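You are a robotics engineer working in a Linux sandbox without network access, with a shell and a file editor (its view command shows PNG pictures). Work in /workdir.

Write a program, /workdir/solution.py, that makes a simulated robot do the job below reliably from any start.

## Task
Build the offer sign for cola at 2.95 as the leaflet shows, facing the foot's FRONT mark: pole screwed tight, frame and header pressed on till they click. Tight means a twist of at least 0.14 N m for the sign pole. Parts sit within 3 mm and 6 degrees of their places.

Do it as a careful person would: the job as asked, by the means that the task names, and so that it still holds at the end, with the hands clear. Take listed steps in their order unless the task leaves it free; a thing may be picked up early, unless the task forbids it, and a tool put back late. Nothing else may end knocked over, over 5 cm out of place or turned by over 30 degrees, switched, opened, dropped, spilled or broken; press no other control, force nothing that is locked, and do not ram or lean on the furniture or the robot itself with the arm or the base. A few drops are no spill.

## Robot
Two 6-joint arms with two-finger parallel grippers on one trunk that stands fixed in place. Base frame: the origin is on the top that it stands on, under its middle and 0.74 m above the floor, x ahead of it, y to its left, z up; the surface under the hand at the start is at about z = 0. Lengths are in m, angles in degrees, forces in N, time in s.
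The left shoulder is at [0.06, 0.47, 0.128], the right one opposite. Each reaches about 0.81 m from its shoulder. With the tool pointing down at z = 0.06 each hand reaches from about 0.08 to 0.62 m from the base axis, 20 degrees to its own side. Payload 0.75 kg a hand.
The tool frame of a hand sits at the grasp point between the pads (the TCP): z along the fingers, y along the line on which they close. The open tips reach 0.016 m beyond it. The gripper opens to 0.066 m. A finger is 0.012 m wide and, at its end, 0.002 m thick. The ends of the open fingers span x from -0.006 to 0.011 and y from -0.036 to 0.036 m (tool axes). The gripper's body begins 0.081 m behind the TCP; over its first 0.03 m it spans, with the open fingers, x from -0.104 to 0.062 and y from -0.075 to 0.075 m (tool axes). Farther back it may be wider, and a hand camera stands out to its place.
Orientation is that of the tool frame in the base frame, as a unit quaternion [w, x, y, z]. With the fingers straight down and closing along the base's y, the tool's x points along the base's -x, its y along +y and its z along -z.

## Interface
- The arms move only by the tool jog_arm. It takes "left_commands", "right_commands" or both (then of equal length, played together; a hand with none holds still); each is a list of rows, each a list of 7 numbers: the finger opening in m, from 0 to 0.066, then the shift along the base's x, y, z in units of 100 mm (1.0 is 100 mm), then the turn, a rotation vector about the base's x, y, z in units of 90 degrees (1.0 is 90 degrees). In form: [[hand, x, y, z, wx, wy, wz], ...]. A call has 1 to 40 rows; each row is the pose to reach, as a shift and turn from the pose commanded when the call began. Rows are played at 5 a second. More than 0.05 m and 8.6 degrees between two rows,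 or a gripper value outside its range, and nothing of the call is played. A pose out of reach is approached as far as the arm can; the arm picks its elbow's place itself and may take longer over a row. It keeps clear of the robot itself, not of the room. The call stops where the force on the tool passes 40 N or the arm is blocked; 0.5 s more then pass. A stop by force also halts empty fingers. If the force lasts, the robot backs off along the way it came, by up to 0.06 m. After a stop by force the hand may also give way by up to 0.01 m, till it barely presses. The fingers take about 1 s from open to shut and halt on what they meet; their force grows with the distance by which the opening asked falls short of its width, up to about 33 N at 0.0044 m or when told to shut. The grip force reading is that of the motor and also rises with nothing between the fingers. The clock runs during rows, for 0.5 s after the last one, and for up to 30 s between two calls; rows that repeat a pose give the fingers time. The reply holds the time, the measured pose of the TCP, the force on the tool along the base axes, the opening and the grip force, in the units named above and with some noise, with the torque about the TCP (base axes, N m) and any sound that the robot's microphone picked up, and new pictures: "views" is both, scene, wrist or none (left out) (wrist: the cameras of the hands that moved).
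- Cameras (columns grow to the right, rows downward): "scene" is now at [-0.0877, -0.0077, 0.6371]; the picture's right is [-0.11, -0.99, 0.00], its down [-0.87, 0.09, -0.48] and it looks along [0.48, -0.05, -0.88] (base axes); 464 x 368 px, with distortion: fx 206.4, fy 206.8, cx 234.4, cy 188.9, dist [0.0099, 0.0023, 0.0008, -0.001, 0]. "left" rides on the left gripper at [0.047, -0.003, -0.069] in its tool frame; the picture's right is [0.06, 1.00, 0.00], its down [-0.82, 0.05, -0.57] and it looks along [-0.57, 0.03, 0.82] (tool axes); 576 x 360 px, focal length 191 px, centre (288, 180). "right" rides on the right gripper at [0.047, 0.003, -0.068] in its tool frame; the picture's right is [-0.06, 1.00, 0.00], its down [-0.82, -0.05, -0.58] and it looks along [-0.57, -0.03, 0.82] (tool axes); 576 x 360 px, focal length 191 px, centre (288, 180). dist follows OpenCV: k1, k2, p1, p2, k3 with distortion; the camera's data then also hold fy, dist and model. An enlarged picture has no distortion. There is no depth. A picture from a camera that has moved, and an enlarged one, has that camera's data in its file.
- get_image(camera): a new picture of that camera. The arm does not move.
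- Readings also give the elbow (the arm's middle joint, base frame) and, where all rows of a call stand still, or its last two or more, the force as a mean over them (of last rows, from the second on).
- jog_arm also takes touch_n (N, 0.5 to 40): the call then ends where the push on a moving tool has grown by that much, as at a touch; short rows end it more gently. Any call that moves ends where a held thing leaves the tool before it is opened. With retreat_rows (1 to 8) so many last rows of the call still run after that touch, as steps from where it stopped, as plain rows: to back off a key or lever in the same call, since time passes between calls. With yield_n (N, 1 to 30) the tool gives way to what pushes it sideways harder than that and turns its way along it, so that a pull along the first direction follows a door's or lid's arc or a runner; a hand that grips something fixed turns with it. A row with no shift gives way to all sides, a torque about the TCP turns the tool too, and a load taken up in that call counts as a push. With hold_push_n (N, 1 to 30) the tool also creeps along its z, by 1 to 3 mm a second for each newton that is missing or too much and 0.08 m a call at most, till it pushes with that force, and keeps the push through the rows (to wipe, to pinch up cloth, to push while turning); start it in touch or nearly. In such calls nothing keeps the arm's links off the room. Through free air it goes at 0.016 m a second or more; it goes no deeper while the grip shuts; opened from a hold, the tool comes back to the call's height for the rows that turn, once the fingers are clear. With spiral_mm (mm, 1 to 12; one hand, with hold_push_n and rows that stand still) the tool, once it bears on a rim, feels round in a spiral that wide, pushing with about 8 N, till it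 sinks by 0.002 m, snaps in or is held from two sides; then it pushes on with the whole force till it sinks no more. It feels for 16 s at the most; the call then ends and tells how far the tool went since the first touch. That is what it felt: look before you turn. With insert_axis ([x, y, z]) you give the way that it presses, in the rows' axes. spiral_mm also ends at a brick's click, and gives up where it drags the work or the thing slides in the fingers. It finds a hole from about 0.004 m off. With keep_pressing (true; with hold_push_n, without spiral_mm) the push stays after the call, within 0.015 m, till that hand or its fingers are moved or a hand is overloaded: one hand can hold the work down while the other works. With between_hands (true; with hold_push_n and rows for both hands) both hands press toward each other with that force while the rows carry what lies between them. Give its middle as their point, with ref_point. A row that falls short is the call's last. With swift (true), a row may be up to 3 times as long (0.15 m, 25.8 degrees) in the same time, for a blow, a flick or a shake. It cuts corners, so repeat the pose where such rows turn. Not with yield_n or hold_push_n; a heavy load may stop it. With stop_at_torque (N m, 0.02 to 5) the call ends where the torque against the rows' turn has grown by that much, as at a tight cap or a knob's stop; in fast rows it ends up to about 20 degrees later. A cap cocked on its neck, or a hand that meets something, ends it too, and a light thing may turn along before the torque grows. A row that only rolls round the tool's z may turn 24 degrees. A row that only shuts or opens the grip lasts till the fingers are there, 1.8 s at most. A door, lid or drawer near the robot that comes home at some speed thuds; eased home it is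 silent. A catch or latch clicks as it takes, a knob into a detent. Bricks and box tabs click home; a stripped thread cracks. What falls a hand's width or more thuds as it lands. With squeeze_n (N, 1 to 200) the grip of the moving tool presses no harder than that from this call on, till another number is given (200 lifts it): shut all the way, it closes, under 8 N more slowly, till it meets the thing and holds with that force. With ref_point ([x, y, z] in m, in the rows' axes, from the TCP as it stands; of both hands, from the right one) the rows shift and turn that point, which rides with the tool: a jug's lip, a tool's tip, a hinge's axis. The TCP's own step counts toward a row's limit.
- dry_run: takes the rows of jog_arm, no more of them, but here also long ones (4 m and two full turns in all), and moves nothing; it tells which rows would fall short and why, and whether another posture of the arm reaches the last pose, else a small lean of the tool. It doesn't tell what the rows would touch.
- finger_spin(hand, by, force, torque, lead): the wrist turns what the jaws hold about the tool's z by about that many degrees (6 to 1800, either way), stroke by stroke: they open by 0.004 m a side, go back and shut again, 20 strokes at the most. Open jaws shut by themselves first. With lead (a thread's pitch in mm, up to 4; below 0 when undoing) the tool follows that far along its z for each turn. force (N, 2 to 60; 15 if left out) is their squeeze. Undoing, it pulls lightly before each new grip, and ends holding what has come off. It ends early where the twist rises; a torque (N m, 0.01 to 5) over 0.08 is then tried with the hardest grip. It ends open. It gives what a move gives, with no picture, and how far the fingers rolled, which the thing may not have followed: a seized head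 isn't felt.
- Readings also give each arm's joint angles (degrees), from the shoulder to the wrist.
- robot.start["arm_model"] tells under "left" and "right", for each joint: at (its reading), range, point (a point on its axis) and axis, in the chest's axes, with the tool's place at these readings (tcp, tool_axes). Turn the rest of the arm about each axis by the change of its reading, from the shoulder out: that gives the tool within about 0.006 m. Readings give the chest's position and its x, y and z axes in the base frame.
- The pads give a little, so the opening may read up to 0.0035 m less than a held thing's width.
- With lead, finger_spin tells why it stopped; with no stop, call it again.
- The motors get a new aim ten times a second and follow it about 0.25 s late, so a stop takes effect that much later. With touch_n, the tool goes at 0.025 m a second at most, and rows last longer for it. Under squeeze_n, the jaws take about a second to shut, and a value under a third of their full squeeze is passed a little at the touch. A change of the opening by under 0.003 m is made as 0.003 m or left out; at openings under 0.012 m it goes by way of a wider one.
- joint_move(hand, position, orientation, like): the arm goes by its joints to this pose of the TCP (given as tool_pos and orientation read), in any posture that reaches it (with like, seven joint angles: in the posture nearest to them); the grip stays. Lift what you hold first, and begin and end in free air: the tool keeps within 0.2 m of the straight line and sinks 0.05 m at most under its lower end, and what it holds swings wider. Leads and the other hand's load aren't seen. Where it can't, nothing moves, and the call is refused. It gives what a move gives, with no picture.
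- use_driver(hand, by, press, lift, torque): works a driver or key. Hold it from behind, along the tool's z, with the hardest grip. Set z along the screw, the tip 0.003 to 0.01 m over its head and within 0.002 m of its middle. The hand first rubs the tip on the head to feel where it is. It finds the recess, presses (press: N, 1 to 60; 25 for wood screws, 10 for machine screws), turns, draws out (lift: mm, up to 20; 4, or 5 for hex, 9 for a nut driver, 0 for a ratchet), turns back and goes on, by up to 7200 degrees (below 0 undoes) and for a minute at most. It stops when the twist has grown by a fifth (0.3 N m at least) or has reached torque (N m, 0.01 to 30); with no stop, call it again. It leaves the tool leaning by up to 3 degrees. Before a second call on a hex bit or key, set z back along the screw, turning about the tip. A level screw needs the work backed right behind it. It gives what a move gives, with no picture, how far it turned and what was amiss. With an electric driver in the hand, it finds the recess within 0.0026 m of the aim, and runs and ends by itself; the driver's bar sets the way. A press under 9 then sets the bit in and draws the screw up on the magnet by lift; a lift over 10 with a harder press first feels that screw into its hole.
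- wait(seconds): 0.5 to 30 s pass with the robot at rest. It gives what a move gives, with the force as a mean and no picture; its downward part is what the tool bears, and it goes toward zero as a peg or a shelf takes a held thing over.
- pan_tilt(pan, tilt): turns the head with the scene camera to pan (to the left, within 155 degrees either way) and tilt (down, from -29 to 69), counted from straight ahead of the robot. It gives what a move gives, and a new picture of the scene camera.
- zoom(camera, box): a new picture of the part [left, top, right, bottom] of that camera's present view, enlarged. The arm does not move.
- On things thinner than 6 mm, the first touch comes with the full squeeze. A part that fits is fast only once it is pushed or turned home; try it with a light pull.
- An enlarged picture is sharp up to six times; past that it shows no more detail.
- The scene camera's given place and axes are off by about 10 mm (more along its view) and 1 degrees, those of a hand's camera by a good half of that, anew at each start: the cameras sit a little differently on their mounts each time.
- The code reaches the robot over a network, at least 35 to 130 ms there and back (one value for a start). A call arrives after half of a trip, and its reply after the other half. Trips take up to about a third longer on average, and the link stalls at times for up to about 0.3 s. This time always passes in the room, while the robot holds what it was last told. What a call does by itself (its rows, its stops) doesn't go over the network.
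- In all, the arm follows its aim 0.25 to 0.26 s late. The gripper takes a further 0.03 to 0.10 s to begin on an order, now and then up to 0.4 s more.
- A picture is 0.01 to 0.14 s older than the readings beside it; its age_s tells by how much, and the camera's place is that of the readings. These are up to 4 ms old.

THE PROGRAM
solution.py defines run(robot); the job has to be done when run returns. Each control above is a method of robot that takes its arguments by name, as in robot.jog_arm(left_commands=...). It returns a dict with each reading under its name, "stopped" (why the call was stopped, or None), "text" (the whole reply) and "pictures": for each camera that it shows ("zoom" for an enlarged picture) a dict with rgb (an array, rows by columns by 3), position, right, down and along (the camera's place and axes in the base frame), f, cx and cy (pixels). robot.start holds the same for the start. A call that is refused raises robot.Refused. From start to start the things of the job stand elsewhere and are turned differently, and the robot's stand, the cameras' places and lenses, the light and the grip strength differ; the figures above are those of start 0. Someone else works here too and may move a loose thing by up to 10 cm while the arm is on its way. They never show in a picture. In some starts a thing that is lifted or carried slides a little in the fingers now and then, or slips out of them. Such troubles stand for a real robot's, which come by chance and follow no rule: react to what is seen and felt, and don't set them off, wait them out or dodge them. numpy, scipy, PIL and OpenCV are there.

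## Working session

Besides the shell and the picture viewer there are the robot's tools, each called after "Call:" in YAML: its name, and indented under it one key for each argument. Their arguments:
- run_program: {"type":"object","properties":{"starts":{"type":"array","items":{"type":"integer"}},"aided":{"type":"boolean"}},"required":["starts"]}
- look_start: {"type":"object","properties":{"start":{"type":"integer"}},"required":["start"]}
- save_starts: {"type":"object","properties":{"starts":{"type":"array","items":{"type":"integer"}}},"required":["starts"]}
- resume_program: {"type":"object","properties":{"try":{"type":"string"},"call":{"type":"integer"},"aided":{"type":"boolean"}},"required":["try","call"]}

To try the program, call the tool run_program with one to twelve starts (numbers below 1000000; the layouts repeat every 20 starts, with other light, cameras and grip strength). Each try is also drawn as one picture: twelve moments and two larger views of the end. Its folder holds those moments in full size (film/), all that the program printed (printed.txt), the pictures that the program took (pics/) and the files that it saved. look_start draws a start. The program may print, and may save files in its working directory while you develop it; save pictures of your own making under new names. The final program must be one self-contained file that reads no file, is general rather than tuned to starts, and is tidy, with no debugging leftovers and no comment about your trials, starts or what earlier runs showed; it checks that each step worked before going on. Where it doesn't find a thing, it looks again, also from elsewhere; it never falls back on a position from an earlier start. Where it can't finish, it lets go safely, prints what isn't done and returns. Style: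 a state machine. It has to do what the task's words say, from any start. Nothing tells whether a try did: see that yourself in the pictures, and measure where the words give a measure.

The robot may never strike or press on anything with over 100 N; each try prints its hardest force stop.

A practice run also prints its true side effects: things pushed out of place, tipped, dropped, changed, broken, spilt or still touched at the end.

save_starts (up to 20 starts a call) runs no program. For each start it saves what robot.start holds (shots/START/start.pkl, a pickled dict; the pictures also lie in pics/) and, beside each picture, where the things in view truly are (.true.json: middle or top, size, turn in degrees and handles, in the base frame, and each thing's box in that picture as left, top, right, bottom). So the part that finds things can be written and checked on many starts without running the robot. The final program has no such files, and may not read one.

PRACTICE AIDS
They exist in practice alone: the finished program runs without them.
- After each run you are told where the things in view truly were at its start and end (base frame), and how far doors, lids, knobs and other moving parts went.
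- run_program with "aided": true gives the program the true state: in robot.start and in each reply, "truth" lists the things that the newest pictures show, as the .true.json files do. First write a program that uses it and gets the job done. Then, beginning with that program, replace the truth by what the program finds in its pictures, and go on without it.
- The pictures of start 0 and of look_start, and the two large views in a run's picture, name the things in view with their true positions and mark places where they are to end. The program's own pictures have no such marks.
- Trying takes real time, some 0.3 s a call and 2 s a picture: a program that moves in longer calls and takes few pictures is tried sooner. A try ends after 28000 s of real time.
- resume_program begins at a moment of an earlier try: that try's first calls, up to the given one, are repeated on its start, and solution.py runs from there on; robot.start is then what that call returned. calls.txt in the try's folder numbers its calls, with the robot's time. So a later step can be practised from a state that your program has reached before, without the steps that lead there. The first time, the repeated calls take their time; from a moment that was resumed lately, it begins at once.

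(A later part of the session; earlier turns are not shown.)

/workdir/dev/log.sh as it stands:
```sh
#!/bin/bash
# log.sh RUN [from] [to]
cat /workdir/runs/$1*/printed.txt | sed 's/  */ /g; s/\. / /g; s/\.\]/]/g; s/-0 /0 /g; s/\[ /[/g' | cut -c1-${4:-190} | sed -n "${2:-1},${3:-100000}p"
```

```bash
cd /workdir; dev/log.sh 024_start22 116 160 | cut -c1-150; dev/log.sh 024_start26 128 150 | cut -c1-150
```

```text
== mount frame #163 t=327.0 cpu=84 left pad [-1.2 0.1 12.7] z [0 0 -1] x [1 0 0] open 44
 #168 left sees foot: q 0.94 off [-1 -0.4 -0.6 0 0 -0.1] chi 0 
 #168 left sees frame: q 0.65 off [0.2 1 0.6 0.2 -0.1 0 ] chi 1 
 #170 right sees foot: q 0.80 off [0.6 0.2 0.1 0.1 0 0.2] chi 0 
 #170 right sees frame: q 0.78 off [1 0.5 0.2 -0.3 0.5 -0.1] chi 1 
 #170 MISPLACED [1.9 -2.3 43.8 1.5 -1.8 0.6] in hand [2 0.1 -1.8 -0.1 -1 -0.4]
 #173 arrive left: [-1.7 -1.6 -5.5] [1.2 -1.2 1.1] [-0.3 -0.2 -0.2 0.1 0.1 -0.1]
 #177 arrive left: [-0.8 -0.5 0 ] [0.8 0.3 0.4] [1 0.7 0.1] [-0.2 -0.1 -0.5 -0.4 0 -0.1]
 #179 left sees foot: q 0.97 off [0.2 -0.3 0 -0.1 0 0 ] chi 0 
 #179 left sees frame: q 0.65 off [0.1 0.2 0.1 0.1 -0.1 0 ] chi 0 
 #181 right sees foot: q 0.79 off [0.2 0 -0.1 0 0 0 ] chi 1 
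 #181 right sees frame: q 0.89 off [0.1 0.1 -0.6 0 0.1 0 ] chi 2 
 #181 MISPLACED [0.3 1.1 16.2 -0.2 -0.1 -0.1] in hand [2.2 0.1 -1.6 -0.2 -1 -0.4]
 there? False [0.3 1.1 -0.8 -0.2 -0.1 -0.1]
 #182 arrive left: [0.4 -0.2 -0.3 0 0.1 0.1]
 #184 left sees foot: q 0.97 off [-0.1 0 0 0 0 0 ] chi 0 
 #184 left sees frame: q 0.65 off [0 0.1 0.2 0.1 0 0 ] chi 0 
 #186 right sees foot: q 0.79 off [0 -0.1 0 0 0 0 ] chi 0 
 #186 right sees frame: q 0.89 off [0 0 -0.5 -0.1 0 0 ] chi 1 
 #186 MISPLACED [0.4 1 16.6 0 0 0 ] in hand [2.2 0.1 -1.6 -0.2 -1 -0.4]
 there? False [0.4 1 -0.4 0 0 0 ]
 #187 arrive left: [0.1 0 -1.4 -0.1 -0.1 0.1]
 #189 left sees foot: q 0.98 off [0 0.3 -0.2 0 0 0 ] chi 0 
 #189 left sees frame: q 0.66 off [0 0.1 0.3 0 0 0 ] chi 0 
 #191 right sees foot: q 0.79 off [0 0 0 0 0 0] chi 0 
 #191 right sees frame: q 0.90 off [0 -0.1 -0.9 0.1 0.1 0 ] chi 4 
 #191 MISPLACED [0.1 1.3 15.4 0.1 -0.2 0 ] in hand [2.1 0.1 -1.4 -0.1 -0.9 -0.4]
 there? False [0.1 1.3 -1.6 0.1 -0.2 0 ]
 #192 arrive left: [-0.2 0.5 -0.3 -0.1 0 0.1]
 #194 left sees foot: q 0.97 off [0.1 -0.1 -0.2 0 0 0 ] chi 0 
 #194 left sees frame: q 0.64 off [0 0.1 0.4 -0.1 -0.1 0 ] chi 0 
 #196 right sees foot: q 0.79 off [0 0.1 0.2 0 0 0 ] chi 1 
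 #196 right sees frame: q 0.90 off [0.1 0.4 -0.4 0.1 0 0 ] chi 2 
 #196 MISPLACED [0.5 1.4 16.9 0 -0.1 0 ] in hand [2.4 0.1 -1.6 -0.2 -0.9 -0.4]
 there? False [0.5 1.4 -0.1 0 -0.1 0 ]
 #197 push -8: off [-0.6 0.7 11.6 -0.8 -0.2 0.5] F [-0.3, 6.8, 31.9]
 #199 left sees foot: q 0.97 off [0.2 -0.1 -0.1 0 0 0 ] chi 0 
 #199 left sees frame: q 0.66 off [0 0.1 0.5 1 -0.4 0 ] chi 1 
 #201 right sees foot: q 0.79 off [-0.1 0.2 0.1 0 0 0 ] chi 0 
 #201 right sees frame: q 0.89 off [0.1 -0.3 0.3 -0.2 0 0 ] chi 1 
 #201 MISPLACED [0.4 1.6 12.6 -0.5 -0.2 0.3] in hand [2.4 0.2 -2.2 -0.5 0.1 -0.4]
 #205 arrive left: [-0.7 -0.6 0.7] [-0.7 -0.1 -1.1] [0.4 0 -0.7 -0.1 0.1 0 ]
 #207 left sees foot: q 0.97 off [-0.2 0 0 0 0 0 ] chi 0 
 #207 left sees frame: q 0.66 off [0 0.1 -0.1 0.2 0 0 ] chi 0 
 #209 right sees foot: q 0.79 off [-0.1 0.1 0.1 0 0 0 ] chi 1 
 #177 arrive right: [0.5 -0.7 0.6] [0.2 -0.2 0.1 -0.1 0.1 0.3]
 #179 right sees foot: q 0.95 off [0.5 -0.3 0.3 0 0.1 0 ] chi 1 
 #179 right sees frame: q 0.64 off [0.6 0.1 0 -0.1 0.3 -0.1] chi 0 
 #181 left sees foot: q 0.99 off [-0.1 -0.1 0.1 0 -0.1 0 ] chi 0 
 #181 left sees frame: q 0.80 off [0.4 0 -0.1 -0.1 -0.2 0.1] chi 1 
 #181 MISPLACED [-0.5 1.2 16.9 0.1 0 0.2] in hand [1.1 0.1 -2.6 -0.1 -4.6 0.1]
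 there? False [-0.5 1.2 -0.1 0.1 0 0.2]
 #182 arrive right: [0.2 -0.2 -0.1 -0.3 0.3 0.2]
 #184 right sees foot: q 0.96 off [0 0.3 -0.2 0.1 0.1 0 ] chi 1 
 #184 right sees frame: q 0.72 off [1.5 0.1 0.2 0 0.7 0 ] chi 3 
 #186 left sees foot: q 0.99 off [0 0 0.1 0 -0.1 0 ] chi 1 
 #186 left sees frame: q 0.84 off [-1.1 -0.1 0 0.1 -0.6 -0.1] chi 9 
 #186 MISPLACED [-0.5 1.3 16.9 -0.1 0.2 0 ] in hand [2.3 0.1 -2.5 0 -4.8 0.2]
 there? False [-0.5 1.3 -0.1 -0.1 0.2 0 ]
 #187 arrive right: [0.2 0.3 -0.1 -0.4 0.2 0.1]
 #189 right sees foot: q 0.96 off [0.2 -0.2 0.1 0 0 0 ] chi 0 
 #189 right sees frame: q 0.71 off [0.7 0.1 0 -0.1 0.5 0.1] chi 1 
 #191 left sees foot: q 0.99 off [-0.1 0 0 0 0 0 ] chi 0 
 #191 left sees frame: q 0.80 off [-0.9 0 -0.3 0.1 -0.5 -0.1] chi 11 
 #191 MISPLACED [0 1.6 16.5 -0.3 0.1 0 ] in hand [2.8 0 -2.2 0 -5 0.2]
 there? False [0 1.6 -0.5 -0.3 0.1 0 ]
 #195 arrive right: [-0.8 0.3 -0.2] [0.8 0 0.3] [-0.7 0.5 0.1] [0.6 0.6 0.5 -0.2 0 -0.1]
 #197 right sees foot: q 0.96 off [-0.3 0.1 -0.1 0 0.1 0 ] chi 0 
```

```bash
cd /workdir && wc -l src/*.py && cat src/a_geom.py src/b_shapes.py src/c_vision.py
```

```text
   91 src/a_geom.py
  199 src/b_shapes.py
  155 src/c_vision.py
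   45 src/d_arm.py
   99 src/e_world.py
  107 src/f_space.py
  236 src/g_cell.py
  174 src/h_survey.py
  208 src/i_plan.py
  318 src/j_job.py
 1632 total
import functools
import itertools
from collections import namedtuple

import cv2
import numpy as np
from scipy.spatial import ConvexHull
from scipy.spatial.transform import Rotation

MM = 0.001
DEG = np.pi / 180
HANDS = ("left", "right")
OTHER = {"left": "right", "right": "left"}
DOWN = np.diag([-1.0, 1.0, -1.0])
X, Y, Z = np.eye(3)
RANDOM = np.random.default_rng(0)


# ---------------------------------------------------------------- geometry

def unit(v):
    v = np.asarray(v, float)
    return v / np.maximum(np.linalg.norm(v, axis=-1, keepdims=True), 1e-12)


def rot(v):
    return Rotation.from_rotvec(v).as_matrix()


def rotvec(R):
    return Rotation.from_matrix(R).as_rotvec()


def turn(axis, angle):
    """Rotation matrices about one coordinate axis; angle in radians, one or many."""
    c, s = np.cos(angle), np.sin(angle)
    i, j = (axis + 1) % 3, (axis + 2) % 3
    R = np.zeros(np.shape(angle) + (3, 3))
    R[..., axis, axis] = 1
    R[..., i, i], R[..., j, j], R[..., j, i], R[..., i, j] = c, c, s, -s
    return R


def rx(degrees):
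    return turn(0, degrees * DEG)


def ry(degrees):
    return turn(1, degrees * DEG)


def rz(degrees):
    return turn(2, degrees * DEG)


def pose(p=(0, 0, 0), R=np.eye(3)):
    T = np.eye(4)
    T[:3, :3], T[:3, 3] = R, p
    return T


def at(x=0, y=0, z=0, R=np.eye(3)):
    """A pose given in millimetres."""
    return pose(np.array([x, y, z]) * MM, R)


def inv(T):
    return pose(-T[:3, :3].T @ T[:3, 3], T[:3, :3].T)


def apply(T, points):
    """Points carried by one pose, or by each of many."""
    return np.asarray(points) @ np.swapaxes(T[..., :3, :3], -1, -2) + (T[:3, 3] if T.ndim == 2 else T[:, None, :3, 3])


def offset(T, origin):
    """Shift and rotation vector, in the parent's axes, that take origin to T."""
    return np.r_[T[:3, 3] - origin[:3, 3], rotvec(T[:3, :3] @ origin[:3, :3].T)]


def moved(T, step):
    return pose(T[:3, 3] + step[:3], rot(step[3:]) @ T[:3, :3])


def yaw_of(T):
    return np.arctan2(T[1, 0], T[0, 0]) / DEG


def spread(x, y, z, wx, wy, wz):
    """Standard deviations of a pose, given in millimetres and degrees."""
    return np.array([x * MM, y * MM, z * MM, wx * DEG, wy * DEG, wz * DEG])


# ---------------------------------------------------------------- models of the parts

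CREASE, STEP, OUTLINE, MARK = range(4)
DARK = (-1 / 3, -1 / 3, -1 / 3)


class Shape:
    """A solid of boxes (x0 x1 y0 y1 z0 z1 rounding) and upright cylinders (r z0 z1), in mm.

    Wires are further edges (from, to, outward, kind). The tint is the colour direction in
    which the part differs from its background. The hull is what collisions are tested on.
    """

    def __init__(self, boxes=(), cylinders=(), wires=(), tint=None, hull=None, prints=()):
        boxes = np.array(boxes, float).reshape(-1, 7) * MM
        self.lo, self.hi, self.rounding = boxes[:, 0:6:2], boxes[:, 1:6:2], boxes[:, 6]
        self.cylinders = np.array(cylinders, float).reshape(-1, 3) * MM
        self.wires, self.tint, self.prints, self.samples = wires, tint, prints, {}
        posts = [(-r, r, -r, r, z0, z1) for r, z0, z1 in self.cylinders]
        hull = [*boxes[:, :6], *posts] if hull is None else np.array(hull) * MM
        self.hull = np.reshape(hull, (-1, 3, 2))
        self.corners = np.array([c for box in self.hull for c in itertools.product(*box)] + [np.array(wire[1]) * MM for wire in wires]
                                + [np.array(wire[0]) * MM for wire in wires])

    def first_hit(self, eye, points):
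        """Where the rays from the eye (0) through the points (1) first meet the solid."""
        rays = points - eye
        rays = np.where(np.abs(rays) < 1e-9, 1e-9, rays)
        spans = []
        for lo, hi, r in zip(self.lo, self.hi, self.rounding):
            a, b = (lo + 0.3 * r - eye) / rays, (hi - 0.3 * r - eye) / rays
            spans.append((np.minimum(a, b).max(1), np.maximum(a, b).min(1)))
        for r, z0, z1 in self.cylinders + np.array([-0.1, 0.1, -0.1]) * MM:
            square, along = (rays[:, :2] ** 2).sum(1), rays[:, :2] @ eye[:2]
            root = np.sqrt(np.maximum(along ** 2 - square * (eye[:2] @ eye[:2] - r * r), 0))
            a, b = (z0 - eye[2]) / rays[:, 2], (z1 - eye[2]) / rays[:, 2]
            spans.append((np.maximum((-along - root) / square, np.minimum(a, b)),
                          np.minimum((-along + root) / square, np.maximum(a, b))))
        hit = np.full(len(points), np.inf)
        for enter, leave in spans:
            hit = np.where((enter < leave) & (enter > 0), np.minimum(hit, enter), hit)
        return hit

    def ridges(self, step):
        """Points on the edges where two faces meet: place, direction, both normals, rounding."""
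        if step not in self.samples:
            rows, axes = [np.zeros((0, 13))], np.eye(3)
            for lo, hi, r in zip(self.lo, self.hi, self.rounding):
                for a, si, sj in itertools.product(range(3), (-1, 1), (-1, 1)):
                    n1, n2, length = si * axes[(a + 1) % 3], sj * axes[(a + 2) % 3], hi[a] - lo[a] - 2 * r
                    middle = (lo + hi) / 2 + (n1 + n2) * ((hi - lo) / 2 - r)
                    rows.append([[*(middle + axes[a] * length * (f - 0.5)), *axes[a], *n1, *n2, r]
                                 for f in fractions(length / step)])
            for r, z0, z1 in self.cylinders:
                angles = 2 * np.pi * fractions(max(12, 2 * np.pi * r / step))
                rows.append([[r * c, r * s, z, -s, c, 0, c, s, 0, 0, 0, up, 0]
                             for c, s in zip(np.cos(angles), np.sin(angles)) for z, up in ((z0, -1), (z1, 1))])
            self.samples[step] = np.split(np.vstack(rows), [3, 6, 9, 12], axis=1)
        return self.samples[step]

    def edges(self, eye, step):
        """The edge points that the eye sees: place, direction, outward direction and kind."""
        points, along, n1, n2, r = self.ridges(step)
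        sight = unit(eye - points)
        faces = ((sight * n1).sum(1) > 0).astype(int) + ((sight * n2).sum(1) > 0)
        out = unit(np.cross(along, sight))
        out *= np.sign((out * (n1 + n2)).sum(1))[:, None]
        points = points + r * np.where(faces[:, None] == 2, unit(n1 + n2), out)
        found = [[a[faces > 0] for a in (points, along, out, np.where(faces == 2, CREASE, STEP))]]
        lines = [(np.array(a) * MM, np.array(b) * MM, o, kind) for a, b, o, kind in self.wires]
        for (r, z0, z1), side in itertools.product(self.cylinders, (-1, 1)):
            if np.hypot(*eye[:2]) > r:
                o = turn(2, np.arctan2(eye[1], eye[0]) + side * np.arccos(r / np.hypot(*eye[:2])))[:, 0]
                lines.append((o * r + [0, 0, z0], o * r + [0, 0, z1], o, STEP))
        for a, b, o, kind in lines:
            f = fractions(max(2, np.linalg.norm(b - a) / step))[:, None]
            found.append([a + f * (b - a), unit(b - a) + 0 * f, unit(o) + 0 * f, np.full(len(f), kind)])
        points, along, out, kind = (np.concatenate(a) for a in zip(*found))
        seen = self.first_hit(eye, points) > 1 - 0.8 * MM / np.linalg.norm(points - eye, axis=1)
        points, along, out, kind = (a[seen] for a in (points, along, out, kind))
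        free = np.isinf(self.first_hit(eye, points + out * 0.8 * MM))
        return points, along, out, np.where((kind == STEP) & free, OUTLINE, kind)


class Convex:
    """The convex solid round some points."""

    def __init__(self, points):
        self.planes = ConvexHull(points).equations

    def first_hit(self, eye, points):
        slope = (points - eye) @ self.planes[:, :3].T + 1e-12
        crossing = -(self.planes @ np.r_[eye, 1]) / slope
        enter, leave = np.where(slope < 0, crossing, 0).max(1), np.where(slope > 0, crossing, np.inf).min(1)
        return np.where(enter < leave, enter, np.inf)


class Print:
    """A pattern, from light (.) to dark (#), on a face whose pose has x to the right and z up."""

    def __init__(self, T, width, height, rows):
        ink = np.array([[".-+#".index(c) for c in row] for row in rows.split()], float)
        x, z = np.meshgrid((fractions(ink.shape[1]) - 0.5) * width, (0.5 - fractions(len(ink))) * height)
        self.points, self.normal = apply(T, np.stack([x, 0 * x, z], -1).reshape(-1, 3) * MM), -T[:3, 1]
        self.cell, self.pattern = min(width / ink.shape[1], height / len(ink)) * MM, unit(ink.mean() - ink.ravel())


def fractions(count):
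    count = max(1, round(count))
    return (np.arange(count) + 0.5) / count


def label(x, y0, y1, z):
    """The four edges of a bright label on a dark top."""
    return [((-x, y0, z), (x, y0, z), (0, -1, 0), MARK), ((-x, y1, z), (x, y1, z), (0, 1, 0), MARK),
            ((-x, y0, z), (-x, y1, z), (-1, 0, 0), MARK), ((x, y0, z), (x, y1, z), (1, 0, 0), MARK)]


def fingers(width):
    """The outline of both fingertips as the hand's own camera sees it, in the tool frame."""
    wires = []
    for side in (-1, 1):
        for a, b, out in (((7, 0, 16), (-1.4, 0, 16), (0, -1, 0.5)),
                          ((7.8 + 0.6, 2.7, 13), (7.8 + 4.3, 11.1, -6), (1, 1, 1)),
                          ((-2.2 - 1.4, 0.35, 12), (-2.2 - 12.4, 3.4, -19), (-1, -1, 0))):
            a, b = ((np.array(p) + [0, width / MM / 2, 0]) * [1, side, 1] for p in (a, b))
            wires.append((a, b, np.array(out) * [1, side, 1], OUTLINE))
    return Shape(wires=wires, tint=DARK)


OFFER = """
..............................................................
.+#+#+-###+-##++-###+-#--###--#-.....+###-+##+-###-+##+-####-.
.+#----#-+#-#+..+#-+#+#--#+#--#+....-#+-#-+#-.-#+..+#..-#++#-.
..+#+.-####-###-+#-..-#-+#-#+-#+....-#+-#-+##+-###-+##+-####..
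.-+-#+-#+-.-#+..+#-+#+#-+#+#+-#+....-#+-#-+#..-#+..+#-.-#++#-.
.+#+#++#-..-##+-+#+##+#++#+##-#+--..-#++#-+#..-#+..+#+--#++#-.
..-+-.---...-+--.-+---+---.---+++-...-++-.--...+-..-++------..
"""
DIGITS = """
...---.. ........ ..----.. .------. ........
..####+. ..+##+-. .-#+++-. .+#####. ..+##+..
.+#..+#. .+#--#+. .+#..... .....#+. .-#--++.
.....+#. ..-..+#. .+#-+-.. ....+#.. .+#..+#.
....+#-. ...-+#-. .+####+. ....#-.. .+#-.+#-
...+#-.. ...+##-. .--..+#. ...+#... .-##+##-
..+#-... .....+#- ..-..+#- ..-#+... ..----#-
.+#+---. -##-.+#- .##--##- ..-#---- --+-.+#.
-+#####- -+####+- --####-- --+#---- --####--
-------- ---+++-- -------- -------- ---++---
"""
STEPS = """
.----------.................
.-----------................
--...---....--+....--+...-+.
.....---...----...----...-+-
..............-......-+-....
..........-...-###++.-#-....
.-++--....+...-+####.-++++-.
.#####+...-........-.--++++.
....--.-+++++-...-..........
........-----..++++-..++++-.
.................--....---..
-------+-...--.......------.
.-.....-...-..-++---........
...---..++---.+##+++-.......
.+++++-.----+.+##+++-.++++-.
.++++++.-+---.-++###--++++-.
.---+++.-++++....-...-####+.
..---.....-....##+#+..----..
.-++++-.-++++..---+-........
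--.---.....--..............-
"""

# Parts have x along their length, their front toward -y, and their origin under their middle.
WEBS = ((-102, -93.9), (-26.7, -21.7), (11.5, 22.5), (55.7, 60.7), (93.9, 102))
POSTS = ((-101.5, -94.5, -2, 2, 62, 85), (94.5, 101.5, -2, 2, 62, 85))
SHAPES = {
    "leaflet": Shape(hull=[(-210, 210, 11.2 * i, 193, 0, 22.1 * (i + 1)) for i in range(12)],
                     prints=[Print(at(R=rx(-27)) @ at(z=150), 420, 300, STEPS)]),
    "foot": Shape([(-80, 80, -50, 50, 2, 14, 2.8)], [(16.6, 14, 18), (3.75, 18, 30.5)], label(30.35, -44.5, -28.05, 14.3), DARK,
                  prints=[Print(at(0, -33, 14.3, rx(-90)), 60, 24, "### ... ...")]),
    "holder": Shape([(-85, 85, -75, 75, 0, 22, 0)], tint=(0.7, 0.1, -0.8)),
    "frame": Shape([(-102, 102, -12, 12, 0, 18, 0), (-102, 102, 2.5, 6, 18, 62, 0.8), *[(*p, 0.8) for p in POSTS],
                    *[(a, b, -2.4, 2.5, 18, 62, 0.8) for a, b in WEBS],
                    *[(max(a - 2.7, -102), min(b + 2.7, 102), -5.6, -2.4, 18, 62, 0.8) for a, b in WEBS]],
                   tint=(1, -1.25, 0.25), hull=[(-102, 102, -12, 12, 0, 18), (-102, 102, -6, 6, 18, 62), *POSTS],
                   prints=[Print(at(17, -5.6, 33.5), 21, 21, "### #.# ###")]),
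    "header": Shape([(-106, 106, -8, 8, 0, 38, 0)], tint=(0.5, 0.5, -1),
                    prints=[Print(at(0, -8, 24), 124, 28, OFFER), Print(at(0, 8, 24, rz(180)), 124, 28, OFFER),
                            Print(at(R=rx(90)), 180, 15, "...... ###### ......")]),
    "pole": Shape(cylinders=[(14.5, 0, 18), (11, 18, 61.8), (3.6, 61.8, 72.8), (2.6, 72.8, 74)]),
    "cola": Shape([(-33, 33, -2, 2, 0, 66, 0)]),
    "tea": Shape([(-33, 33, -2, 2, 0, 66, 0)]),
    **{name: Shape([(-16, 16, -2, 2, 0, 66, 0)], prints=[Print(at(0, -2, 27), 24, 30, " ".join(DIGITS.split()[i::5]))])
       for i, name in enumerate(("two", "three", "five", "seven", "nine"))},
}


# ---------------------------------------------------------------- fitting models to pictures

def read_camera(picture):
    U, _, Vt = np.linalg.svd(np.array([picture["right"], picture["down"], picture["along"]], float).T)
    return pose(picture["position"], U @ Vt)


class View:
    """A picture without distortion, with its camera's pose and the things that block its sight."""

    def __init__(self, picture, T, blockers=()):
        self.rgb, self.T, self.blockers = picture["rgb"], T, blockers
        self.f, self.centre = picture["f"], np.array([picture["cx"], picture["cy"]]) - 0.5
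        self.image = cv2.GaussianBlur(self.rgb.astype(np.float32), (0, 0), 0.7)
        self.mask = np.zeros(self.rgb.shape[:2], np.uint8)
        self.mask[4:-4, 4:-4] = 1

    def project(self, points):
        Q = (points - self.T[:3, 3]) @ self.T[:3, :3]
        return Q[..., :2] / np.maximum(Q[..., 2:], 1e-3) * self.f + self.centre, Q[..., 2]

    def shows(self, uv):
        height, width = self.mask.shape
        return self.mask[np.clip(uv[..., 1], 0, height - 1).astype(int), np.clip(uv[..., 0], 0, width - 1).astype(int)] > 0

    def ground(self, uv, height):
        """Where the rays through these pixels meet a level plane."""
        rays = np.c_[(uv - self.centre) / self.f, np.ones(len(uv))] @ self.T[:3, :3].T
        return self.T[:3, 3] + rays * (height - self.T[2, 3]) / np.minimum(rays[:, 2:], -0.05)

    def likeness(self, design, poses):
        """How well (-1 to 1) the picture shows a print, for each of many poses of its part."""
        uv, depth = self.project(apply(np.array(poses), design.points))
        green = cv2.GaussianBlur(self.image[..., 1], (0, 0), 0.3 * design.cell * self.f / max(np.median(depth), 0.05))
        values = cv2.remap(green, uv.astype(np.float32), None, cv2.INTER_LINEAR, borderMode=cv2.BORDER_REPLICATE)
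        values -= values.mean(1, keepdims=True)
        return values @ design.pattern / np.sqrt((values ** 2).sum(1) + 16 * len(design.pattern))

    def cover(self, points):
        """Leaves out the part of the picture that these points enclose."""
        hull = cv2.convexHull(np.clip(self.project(points)[0], -1e4, 1e4).astype(np.int32))
        cv2.fillConvexPoly(self.mask, hull, 0)

    def outline(self, shape, T, step):
        """The shape's visible edge points: place, pixel, depth, outward normal, foreshortening, kind."""
        eye = self.T[:3, 3]
        points, along, out, kind = shape.edges(apply(inv(T), eye), step)
        uv, depth = self.project(apply(T, points))
        tangent, outward = (self.project(apply(T, points + d * 1e-4))[0] - uv for d in (along, out))
        length = np.linalg.norm(tangent, axis=1) * np.maximum(depth, 1e-3) / (1e-4 * self.f)
        normal = unit(tangent[:, ::-1] * [-1, 1])
        normal *= np.sign((normal * outward).sum(1))[:, None]
        seen = (depth > 0.02) & (length > 0.1) & self.shows(uv)
        for other, U in self.blockers:
            U = inv(U)
            seen[seen] = other.first_hit(apply(U, eye), apply(U @ T, points[seen])) > 0.995
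        return [a[seen] for a in (points, uv, depth, normal, np.minimum(length, 1), kind)]


def measure(view, shape, T, reach, step):
    """For each model edge point, how far off the nearest strong edge of the picture lies.

    Rows: the derivative by the pose (6), the distance and the search width in pixels,
    pixels per metre, the edge's strength (0 to 1), its foreshortening and its kind.
    """
    points, uv, depth, normal, length, kind = view.outline(shape, T, step)
    if not len(points):
        return np.zeros((0, 12))
    width = np.maximum(reach * view.f / depth, 1.5)
    half = int(min(2 * width.max() + 6, 60))
    s, profile = np.arange(-half, half + 1), 0
    for aside in (-2, 0, 2):
        grid = (uv[:, None] + s[:, None] * normal[:, None] + aside * normal[:, None, ::-1] * [-1, 1]).astype(np.float32)
        profile = profile + cv2.remap(view.image, grid, None, cv2.INTER_LINEAR, borderMode=cv2.BORDER_REPLICATE) / 3
    slope = np.gradient(profile, axis=1)
    edge = np.linalg.norm(slope, axis=2) / np.sqrt(3)
    if shape.tint is not None:
        edge[kind == OUTLINE] = np.maximum(-slope[kind == OUTLINE] @ shape.tint, 0)
    edge[kind == MARK] = np.maximum(-slope[kind == MARK].mean(2), 0)
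    middle = edge[:, 3:-3]
    peak = np.maximum(middle - np.minimum(edge[:, :-6], edge[:, 6:]), 0) * (middle >= edge[:, 2:-4]) * (middle > edge[:, 4:-2])
    power = peak ** 2 / (peak ** 2 + (1.5 if shape.tint is None else 3) ** 2)
    row, best = np.arange(len(peak)), (power * peak ** 0.25 * np.exp(-0.5 * (s[3:-3] / width[:, None]) ** 2)).argmax(1)
    a, b, c = (edge[row, best + i] for i in (2, 3, 4))
    distance = s[best + 3] + np.clip(0.5 * (a - c) / np.minimum(a - 2 * b + c, -1e-6), -0.5, 0.5)
    gradient = np.c_[normal, -(normal * (uv - view.centre)).sum(1) / view.f] * (view.f / depth[:, None]) @ view.T[:3, :3].T
    lever = np.cross(points @ T[:3, :3].T, gradient)
    return np.c_[gradient, lever, distance, width, view.f / depth, power[row, best], length, kind]


class Fit:
    """A shape's pose fitted to pictures under a prior, with its information and its quality."""

    def __init__(self, views, shape, T, expected, prior, reaches, step):
        self.T, self.quality, self.information = T, 0.0, np.zeros((6, 6))
        for reach in reaches:
            rows = np.vstack([measure(view, shape, self.T, reach, step) for view in views])
            J, (distance, width, scale, strength, length, kind) = rows[:, :6], rows[:, 6:].T
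            main = (kind >= OUTLINE) | (shape.tint is None)
            if length[main].sum() < 6:
                self.quality = 0.0
                return
            weight = strength * length * np.where(main, 0.5, 0.15) / (1 + (0.3 * width) ** 2 + (0.2 * MM * scale) ** 2)
            pull, x = prior @ offset(self.T, expected), np.zeros(6)
            for softness in (1.2, 1.2, 0.6, 0.6, 0.6, 0.6, 0.6):
                w = weight / (1 + ((distance - J @ x) / (softness * width)) ** 2) ** 2
                self.information = J.T @ (J * w[:, None])
                x = np.linalg.solve(self.information + prior, J.T @ (w * distance) - pull)
            self.T = moved(self.T, x)
            match = strength / (1 + ((distance - J @ x) / (0.6 * width)) ** 4)
            self.quality = np.average(match[main], weights=length[main])


def guesses(view, shape, T, covariance, step, count=3000, keep=6):
    """Of many poses drawn round T, those whose outline lies best on the picture's edges."""
    points, uv, _, normal, _, kind = view.outline(shape, T, step)
    points, uv, normal, kind = (a[(kind >= OUTLINE) | (shape.tint is None)] for a in (points, uv, normal, np.maximum(kind, OUTLINE)))
    if len(points) < 6:
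        return [T]
    steps = RANDOM.multivariate_normal(np.zeros(6), covariance, count)
    pixels = view.project(np.einsum("kij,nj->kni", rot(steps[:, 3:]), points @ T[:3, :3].T)
                          + (T[:3, 3] + steps[:, :3])[:, None])[0]
    u, v = (np.clip(pixels[..., i], 0, view.mask.shape[1 - i] - 1).astype(int) for i in (0, 1))
    blur = int(np.clip(np.median(np.linalg.norm(pixels - uv, axis=2)) / 8, 1, 6))
    sector = np.round(np.arctan2(normal[:, 1], normal[:, 0]) / (30 * DEG))
    score = np.zeros(u.shape, np.float32)
    for k in np.unique(kind):
        tint = shape.tint if k == OUTLINE else -np.array(DARK)
        gy, gx = np.gradient(view.image @ np.float32(DARK if tint is None else tint))
        size = np.hypot(gx, gy) + 1e-6
        for i in np.unique(sector[kind == k]):
            cosine = -(gx * np.cos(i * 30 * DEG) + gy * np.sin(i * 30 * DEG)) / size
            response = np.float32(((np.abs(cosine) if tint is None else cosine) > 0.92) * size ** 2 / (size ** 2 + 25))
            response = cv2.GaussianBlur(cv2.dilate(response, np.ones((blur, blur))), (0, 0), blur)
            chosen = (sector == i) & (kind == k)
            score[:, chosen] = response[v[:, chosen], u[:, chosen]]
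    total = np.where(view.mask[v, u] > 0, score, 0.15).mean(1)
    return [T] + [moved(T, steps[i]) for i in np.argsort(-total)[:keep]]


def locate(views, shape, expected, covariance):
    """Finds a shape near its expected pose; the first view shows the most of it."""
    step = 2 * MM if len(shape.hull) and np.ptp(shape.corners, axis=0).max() > 0.1 else MM
    prior = np.linalg.inv(covariance)

    def merit(fit):
        return fit.quality - 0.004 * offset(fit.T, expected) @ prior @ offset(fit.T, expected)

    starts = guesses(views[0], shape, expected, covariance, 2 * step)
    rough = [Fit(views[:1], shape, T, expected, prior, np.array(reaches) * MM, 2 * step)
             for poses, reaches in ((starts[:3], (4, 3, 2, 1, 0.5)), (starts, (1.5, 1, 0.5))) for T in poses]
    return max((Fit(views, shape, fit.T, expected, prior, np.array([0.7, 0.5, 0.3]) * MM, step)
                for fit in sorted(rough, key=merit)[-2:]), key=merit)
```

```bash
cd /workdir && cat src/d_arm.py src/e_world.py src/f_space.py
```

```text
# ---------------------------------------------------------------- the arms

SHOULDER = {"left": np.array([0.06, 0.47, 0.128]), "right": np.array([0.06, -0.47, 0.128])}
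UPPER_ARM, FOREARM, HAND_LENGTH = np.array([0.06, 0, 0.3]), 0.3, 0.2
JOINT_RANGE = np.array([[-172, -100, 6, -172, 8, -172], [172, 68, 172, 172, 123, 172]]) * DEG


def links(hand, q):
    """Elbow, wrist and tool pose at joint angles q (one set or many)."""
    q = np.asarray(q)
    R = turn(2, q[..., 0]) @ turn(1, q[..., 1])
    elbow = SHOULDER[hand] + R @ UPPER_ARM
    R = R @ turn(1, q[..., 2])
    wrist = elbow + FOREARM * R[..., 2]
    T = np.zeros(q.shape[:-1] + (4, 4))
    T[..., :3, :3] = R @ turn(2, q[..., 3]) @ turn(1, q[..., 4]) @ turn(2, q[..., 5])
    T[..., :3, 3], T[..., 3, 3] = wrist + HAND_LENGTH * T[..., :3, 2], 1
    return elbow, wrist, T


def tool_at(hand, q):
    return links(hand, q)[2]


def joints_for(hand, T):
    """Joint angles for tool poses (one or many); a pose out of reach gives a stretched arm."""
    T = np.asarray(T)
    w = T[..., :3, 3] - HAND_LENGTH * T[..., :3, 2] - SHOULDER[hand]
    upper, bend = np.linalg.norm(UPPER_ARM), np.arctan2(UPPER_ARM[0], UPPER_ARM[2])
    d, lean = np.linalg.norm(w, axis=-1), np.arctan2(np.hypot(w[..., 0], w[..., 1]), w[..., 2])
    first = lean - np.arccos(np.clip((upper ** 2 + d * d - FOREARM ** 2) / (2 * upper * d), -1, 1))
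    second = lean + np.arccos(np.clip((FOREARM ** 2 + d * d - upper ** 2) / (2 * FOREARM * d), -1, 1))
    swing = np.arctan2(w[..., 1], w[..., 0])
    M = np.swapaxes(turn(2, swing) @ turn(1, second), -1, -2) @ T[..., :3, :3]
    return np.stack([swing, first - bend, second - first + bend, np.arctan2(M[..., 1, 2], M[..., 0, 2]),
                     np.arccos(np.clip(M[..., 2, 2], -1, 1)), np.arctan2(M[..., 2, 1], -M[..., 2, 0])], axis=-1)


def ease(q):
    """How far, in degrees, the joints stay inside their ranges, short of a stretched arm and of a wrist over the shoulder."""
    radius = (turn(1, q[..., 1]) @ UPPER_ARM)[..., 0] + FOREARM * np.sin(q[..., 1] + q[..., 2])
    limits = np.minimum(q - JOINT_RANGE[0], JOINT_RANGE[1] - q).min(-1)
    return np.min([limits, q[..., 2] - 26 * DEG, (radius - 0.07) / FOREARM], axis=0) / DEG


# ---------------------------------------------------------------- what the robot knows

class Thing:
    def __init__(self, shape, parent, reference, index):
        self.shape, self.parent, self.reference, self.index = shape, parent, reference, index


class World:
    """A Kalman filter over the joints' zero errors, the cameras' mounts and the poses of the things.

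    A thing's pose counts from its parent: the base (None), a hand or another thing.
    """

    def __init__(self):
        self.x, self.P, self.things, self.slots, self.joints = np.zeros(0), np.zeros((0, 0)), {}, {}, {}
        self.zero = {hand: self.grow(np.array([0.8, 0.8, 0.8, 2.5, 2.5, 3]) * DEG) for hand in HANDS}
        self.mount = {hand: self.grow(spread(5, 5, 5, 0.6, 0.6, 0.6)) for hand in HANDS}
        self.mount["scene"] = self.grow(spread(8, 8, 12, 1, 1, 1))

    def grow(self, sigma):
        self.x, self.P = np.r_[self.x, np.zeros(6)], np.pad(self.P, (0, 6))
        index = np.arange(len(self.x) - 6, len(self.x))
        self.P[index, index] = sigma ** 2
        return index

    def put(self, name, shape, parent, T, sigma):
        """Sets a thing down at T in its parent's frame, forgetting where it was."""
        if name not in self.slots:
            self.slots[name] = self.grow(sigma)
        index = self.slots[name]
        self.x[index], self.P[index], self.P[:, index] = 0, 0, 0
        self.P[index, index] = sigma ** 2
        self.things[name] = Thing(shape, parent, T, index)

    def doubt(self, name, sigma):
        index = self.things[name].index
        self.P[index, index] += sigma ** 2

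    def loosen(self, hand, angle):
        """The joints' errors change with the posture; angle is how far the arm moves."""
        self.P[self.zero[hand], self.zero[hand]] += (np.array([0.15, 0.2, 0.2, 0.5, 0.5, 0.3]) * DEG) ** 2 * min(angle, 1)

    def relative(self, name, x=None):
        """A thing's pose in its parent's frame. What a hand holds turns about the fingers."""
        thing = self.things[name]
        step = (self.x if x is None else x)[thing.index]
        return moved(np.eye(4), step) @ thing.reference if thing.parent in HANDS else moved(thing.reference, step)

    def place(self, name, x=None):
        """The true pose of a thing or of a hand's tool in the base frame."""
        x = self.x if x is None else x
        if name is None:
            return np.eye(4)
        if name in HANDS:
            return tool_at(name, self.joints[name] + x[self.zero[name]])
        return self.place(self.things[name].parent, x) @ self.relative(name, x)

    def lineage(self, name):
        """The name and all that it rides on."""
        if name is None:
            return []
        return [name] + ([] if name in HANDS else self.lineage(self.things[name].parent))

    def riders(self, name):
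        """All that rides on a thing or a hand."""
        direct = [other for other, thing in self.things.items() if thing.parent == name]
        return direct + [rider for other in direct for rider in self.riders(other)]

    def camera(self, camera, nominal, x=None):
        """A camera's true pose, from its nominal one in the tool frame (scene: in the base frame)."""
        error = moved(np.eye(4), (self.x if x is None else x)[self.mount[camera]])
        return self.place(camera if camera in HANDS else None, x) @ nominal @ error

    def expect(self, name, camera, nominal):
        """How the pose in which a camera sees a thing varies with the filter's state."""
        expected, eye = self.place(name), self.camera(camera, nominal)
        blocks = [self.zero[n] if n in HANDS else self.things[n].index for n in self.lineage(name)]
        J = np.zeros((6, len(self.x)))
        for i in np.unique(np.r_[(*blocks, self.mount[camera], self.zero.get(camera, []))]).astype(int):
            x = self.x + 1e-6 * (np.arange(len(self.x)) == i)
            J[:, i] = offset(eye @ inv(self.camera(camera, nominal, x)) @ self.place(name, x), expected) / 1e-6
        slack = spread(0.15, 0.15, 0.15, 0.1, 0.1, 0.1) * (1 if camera in HANDS else 4)
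        return J, J @ self.P @ J.T + np.diag(slack ** 2)

    def learn(self, name, J, covariance, fit):
        prior = np.linalg.inv(covariance)
        gain = self.P @ J.T @ prior
        self.x = self.x + gain @ offset(fit.T, self.place(name))
        self.P = self.P - gain @ (covariance - np.linalg.inv(prior + fit.information)) @ gain.T
        self.P = (self.P + self.P.T) / 2

    def hand_to(self, name, parent, sigma):
        """Makes a thing ride on another parent from where it is."""
        self.put(name, self.things[name].shape, parent, inv(self.place(parent)) @ self.place(name), sigma)

    def carried(self, hand):
        return [name for name in self.riders(hand) if name in SHAPES]


# ---------------------------------------------------------------- clearance and paths

PALM = np.array([(-30, 24, -76, 76, -104, -75), (20, 63, -14, 14, -92, -62),
                 (-118, -30, -33, 33, -145, -95), (-40, 28, -35, 35, -220, -100)]).reshape(-1, 3, 2) * MM
FINGER = np.array([(-5, 9.4, 0, 4.5, 8, 16), (-8, 11, 0, 8, 0, 8), (-11.4, 13, 0, 12.5, -10, 0),
                   (-16, 16, 0, 18, -22, -10), (-24, 24, 0, 24, -36, -22), (-32, 32, 0, 30, -75, -36)]).reshape(-1, 3, 2) * MM
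FIXTURES = [(T, np.reshape(boxes, (-1, 3, 2)) * MM) for T, boxes in (
    (at(), [(-50, 62, -55, 55, 0, 20)]), (at(10, R=ry(-18)), [(-40, 32, -32, 32, 0, 400), (-40, 32, -32, 32, 400, 650)]),
    (at(), [(-250, 20, -90, 90, 560, 750)]),
    *((at(60, side * 470), [(-100, 102, -102, 102, 0, 10), (-185, 75, -72, 72, 0, 130)]) for side in (1, -1)))]
FINGER_SHADOWS = [np.array([(x, y, z) for z, xs, ys in levels for x in xs for y in ys]) * MM for levels in (
    ((16.5, (-3, 8.6), (-0.7, 2.4)), (-42, (-24, 20), (4.5, 28))), ((-36, (0, 21), (4.5, 34)), (-52, (0, 32), (5.5, 34))))]
LINK_RADIUS = 0.04


def skin(boxes, spacing):
    """Points on the surfaces of boxes."""
    points = []
    for box in boxes:
        grid = np.array(list(itertools.product(*(np.linspace(a, b, int((b - a) / spacing) + 2) for a, b in box))))
        points.append(grid[np.isclose(grid[..., None], box).any((1, 2))])
    return np.vstack(points)


PALM_SKIN = skin(PALM, 0.02)
FINGER_SKIN = np.vstack([skin(FINGER[:3], 0.007), skin(FINGER[3:], 0.014)])


def finger_points(width, points=FINGER_SKIN):
    return np.vstack([(points + [0, width / 2, 0]) * [1, side, 1] for side in (-1, 1)])


def hand_points(width):
    return np.vstack([finger_points(width), PALM_SKIN])


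def hand_boxes(width):
    finger = FINGER + np.array([0, width / 2, 0])[:, None]
    return np.vstack([PALM, finger, np.sort(finger * np.array([1, -1, 1])[:, None], axis=2)])


def arm_boxes(hand, q, width):
    """An arm as obstacles: pairs of a pose and the boxes in it."""
    elbow, wrist, T = links(hand, q)
    solids = [(T, hand_boxes(width))]
    for a, b in ((SHOULDER[hand], elbow), (elbow, wrist)):
        z = unit(b - a)
        y = np.array([-np.sin(q[0]), np.cos(q[0]), 0])
        box = np.array([[(0, 0), (0, 0), (0, np.linalg.norm(b - a))]]) + [-LINK_RADIUS, LINK_RADIUS]
        solids.append((pose(a, np.c_[np.cross(y, z), y, z]), box))
    return solids


def gap(points, solids, far=0.06):
    """The least distance from each set of points to any of the solids, up to far."""
    least = np.full(points.shape[:-1], far)
    for T, boxes in solids:
        local = (points - T[:3, 3]) @ T[:3, :3]
        near = ((local > boxes[..., 0].min(0) - far) & (local < boxes[..., 1].max(0) + far)).all(-1)
        if near.any():
            beyond = np.maximum(boxes[..., 0] - local[near][:, None], local[near][:, None] - boxes[..., 1])
            distance = np.linalg.norm(np.maximum(beyond, 0), axis=2) + np.minimum(beyond.max(2), 0)
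            least[near] = np.minimum(least[near], distance.min(1))
    return least.min(-1)


class Space:
    """The room that one arm, with given points on its tool, has among given solids."""

    def __init__(self, hand, points, solids):
        self.hand, self.points, self.solids = hand, points, solids

    def clearance(self, q, table=0.0):
        """For each set of joint angles, the least distance to a solid or to the table at this height."""
        q = np.reshape(q, (-1, 6))
        elbow, wrist, T = links(self.hand, q)
        points = apply(T, self.points)
        forearm = elbow[:, None] + np.linspace(0, 1, 8)[:, None] * (wrist - elbow)[:, None]
        return np.min([gap(points, self.solids), points[..., 2].min(1) - table,
                       gap(forearm, self.solids, 0.1) - LINK_RADIUS], axis=0)

    def sweep(self, a, b):
        """Joint angles from a to b, so dense that no point of the hand jumps over 15 mm."""
        count = int(np.abs(b - a) @ [0.6, 0.6, 0.5, 0.25, 0.25, 0.15] / 0.015) + 2
        return np.linspace(a, b, count)

    def path(self, start, goal, margin=0.025):
        """Joint angles through which the arm passes freely from start to goal, or None."""
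        tools, room = tool_at(self.hand, np.array([start, goal])), self.clearance([start, goal])

        @functools.cache
        def free(a, b):
            q = self.sweep(np.array(a), np.array(b))
            away = np.linalg.norm(tool_at(self.hand, q)[:, None, :3, 3] - tools[:, :3, 3], axis=2)
            need = np.minimum(np.minimum(room - MM, np.maximum(room - 0.01, 0.004)) + 0.1 * away, margin).min(1)
            return ease(q).min() > -5 and all((self.clearance(q[i::4]) >= need[i::4]).all() for i in range(min(4, len(q))))

        ups, downs = ([q for q in (joints_for(self.hand, at(z=z) @ T) for z in (25, 50, 100, 180)) if ease(q) > -5] for T in tools)
        vias = (start + goal) / 2 + RANDOM.normal(0, 0.35, (150, 6))
        vias = vias[(ease(vias) > 10) & (np.abs(tool_at(self.hand, vias)[:, 2, 3] - 0.27) < 0.1)]
        routes = [np.array([start, *up, *via, *down, goal]) for up in [[], *zip(ups)] for down in [[], *zip(downs)] for via in [[], *zip(vias)]]
        for route in sorted(routes, key=lambda route: np.linalg.norm(np.diff(route, axis=0), axis=1).sum()):
            if all(free(tuple(a), tuple(b)) for a, b in zip(route, route[1:])):
                return route
        return None
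```

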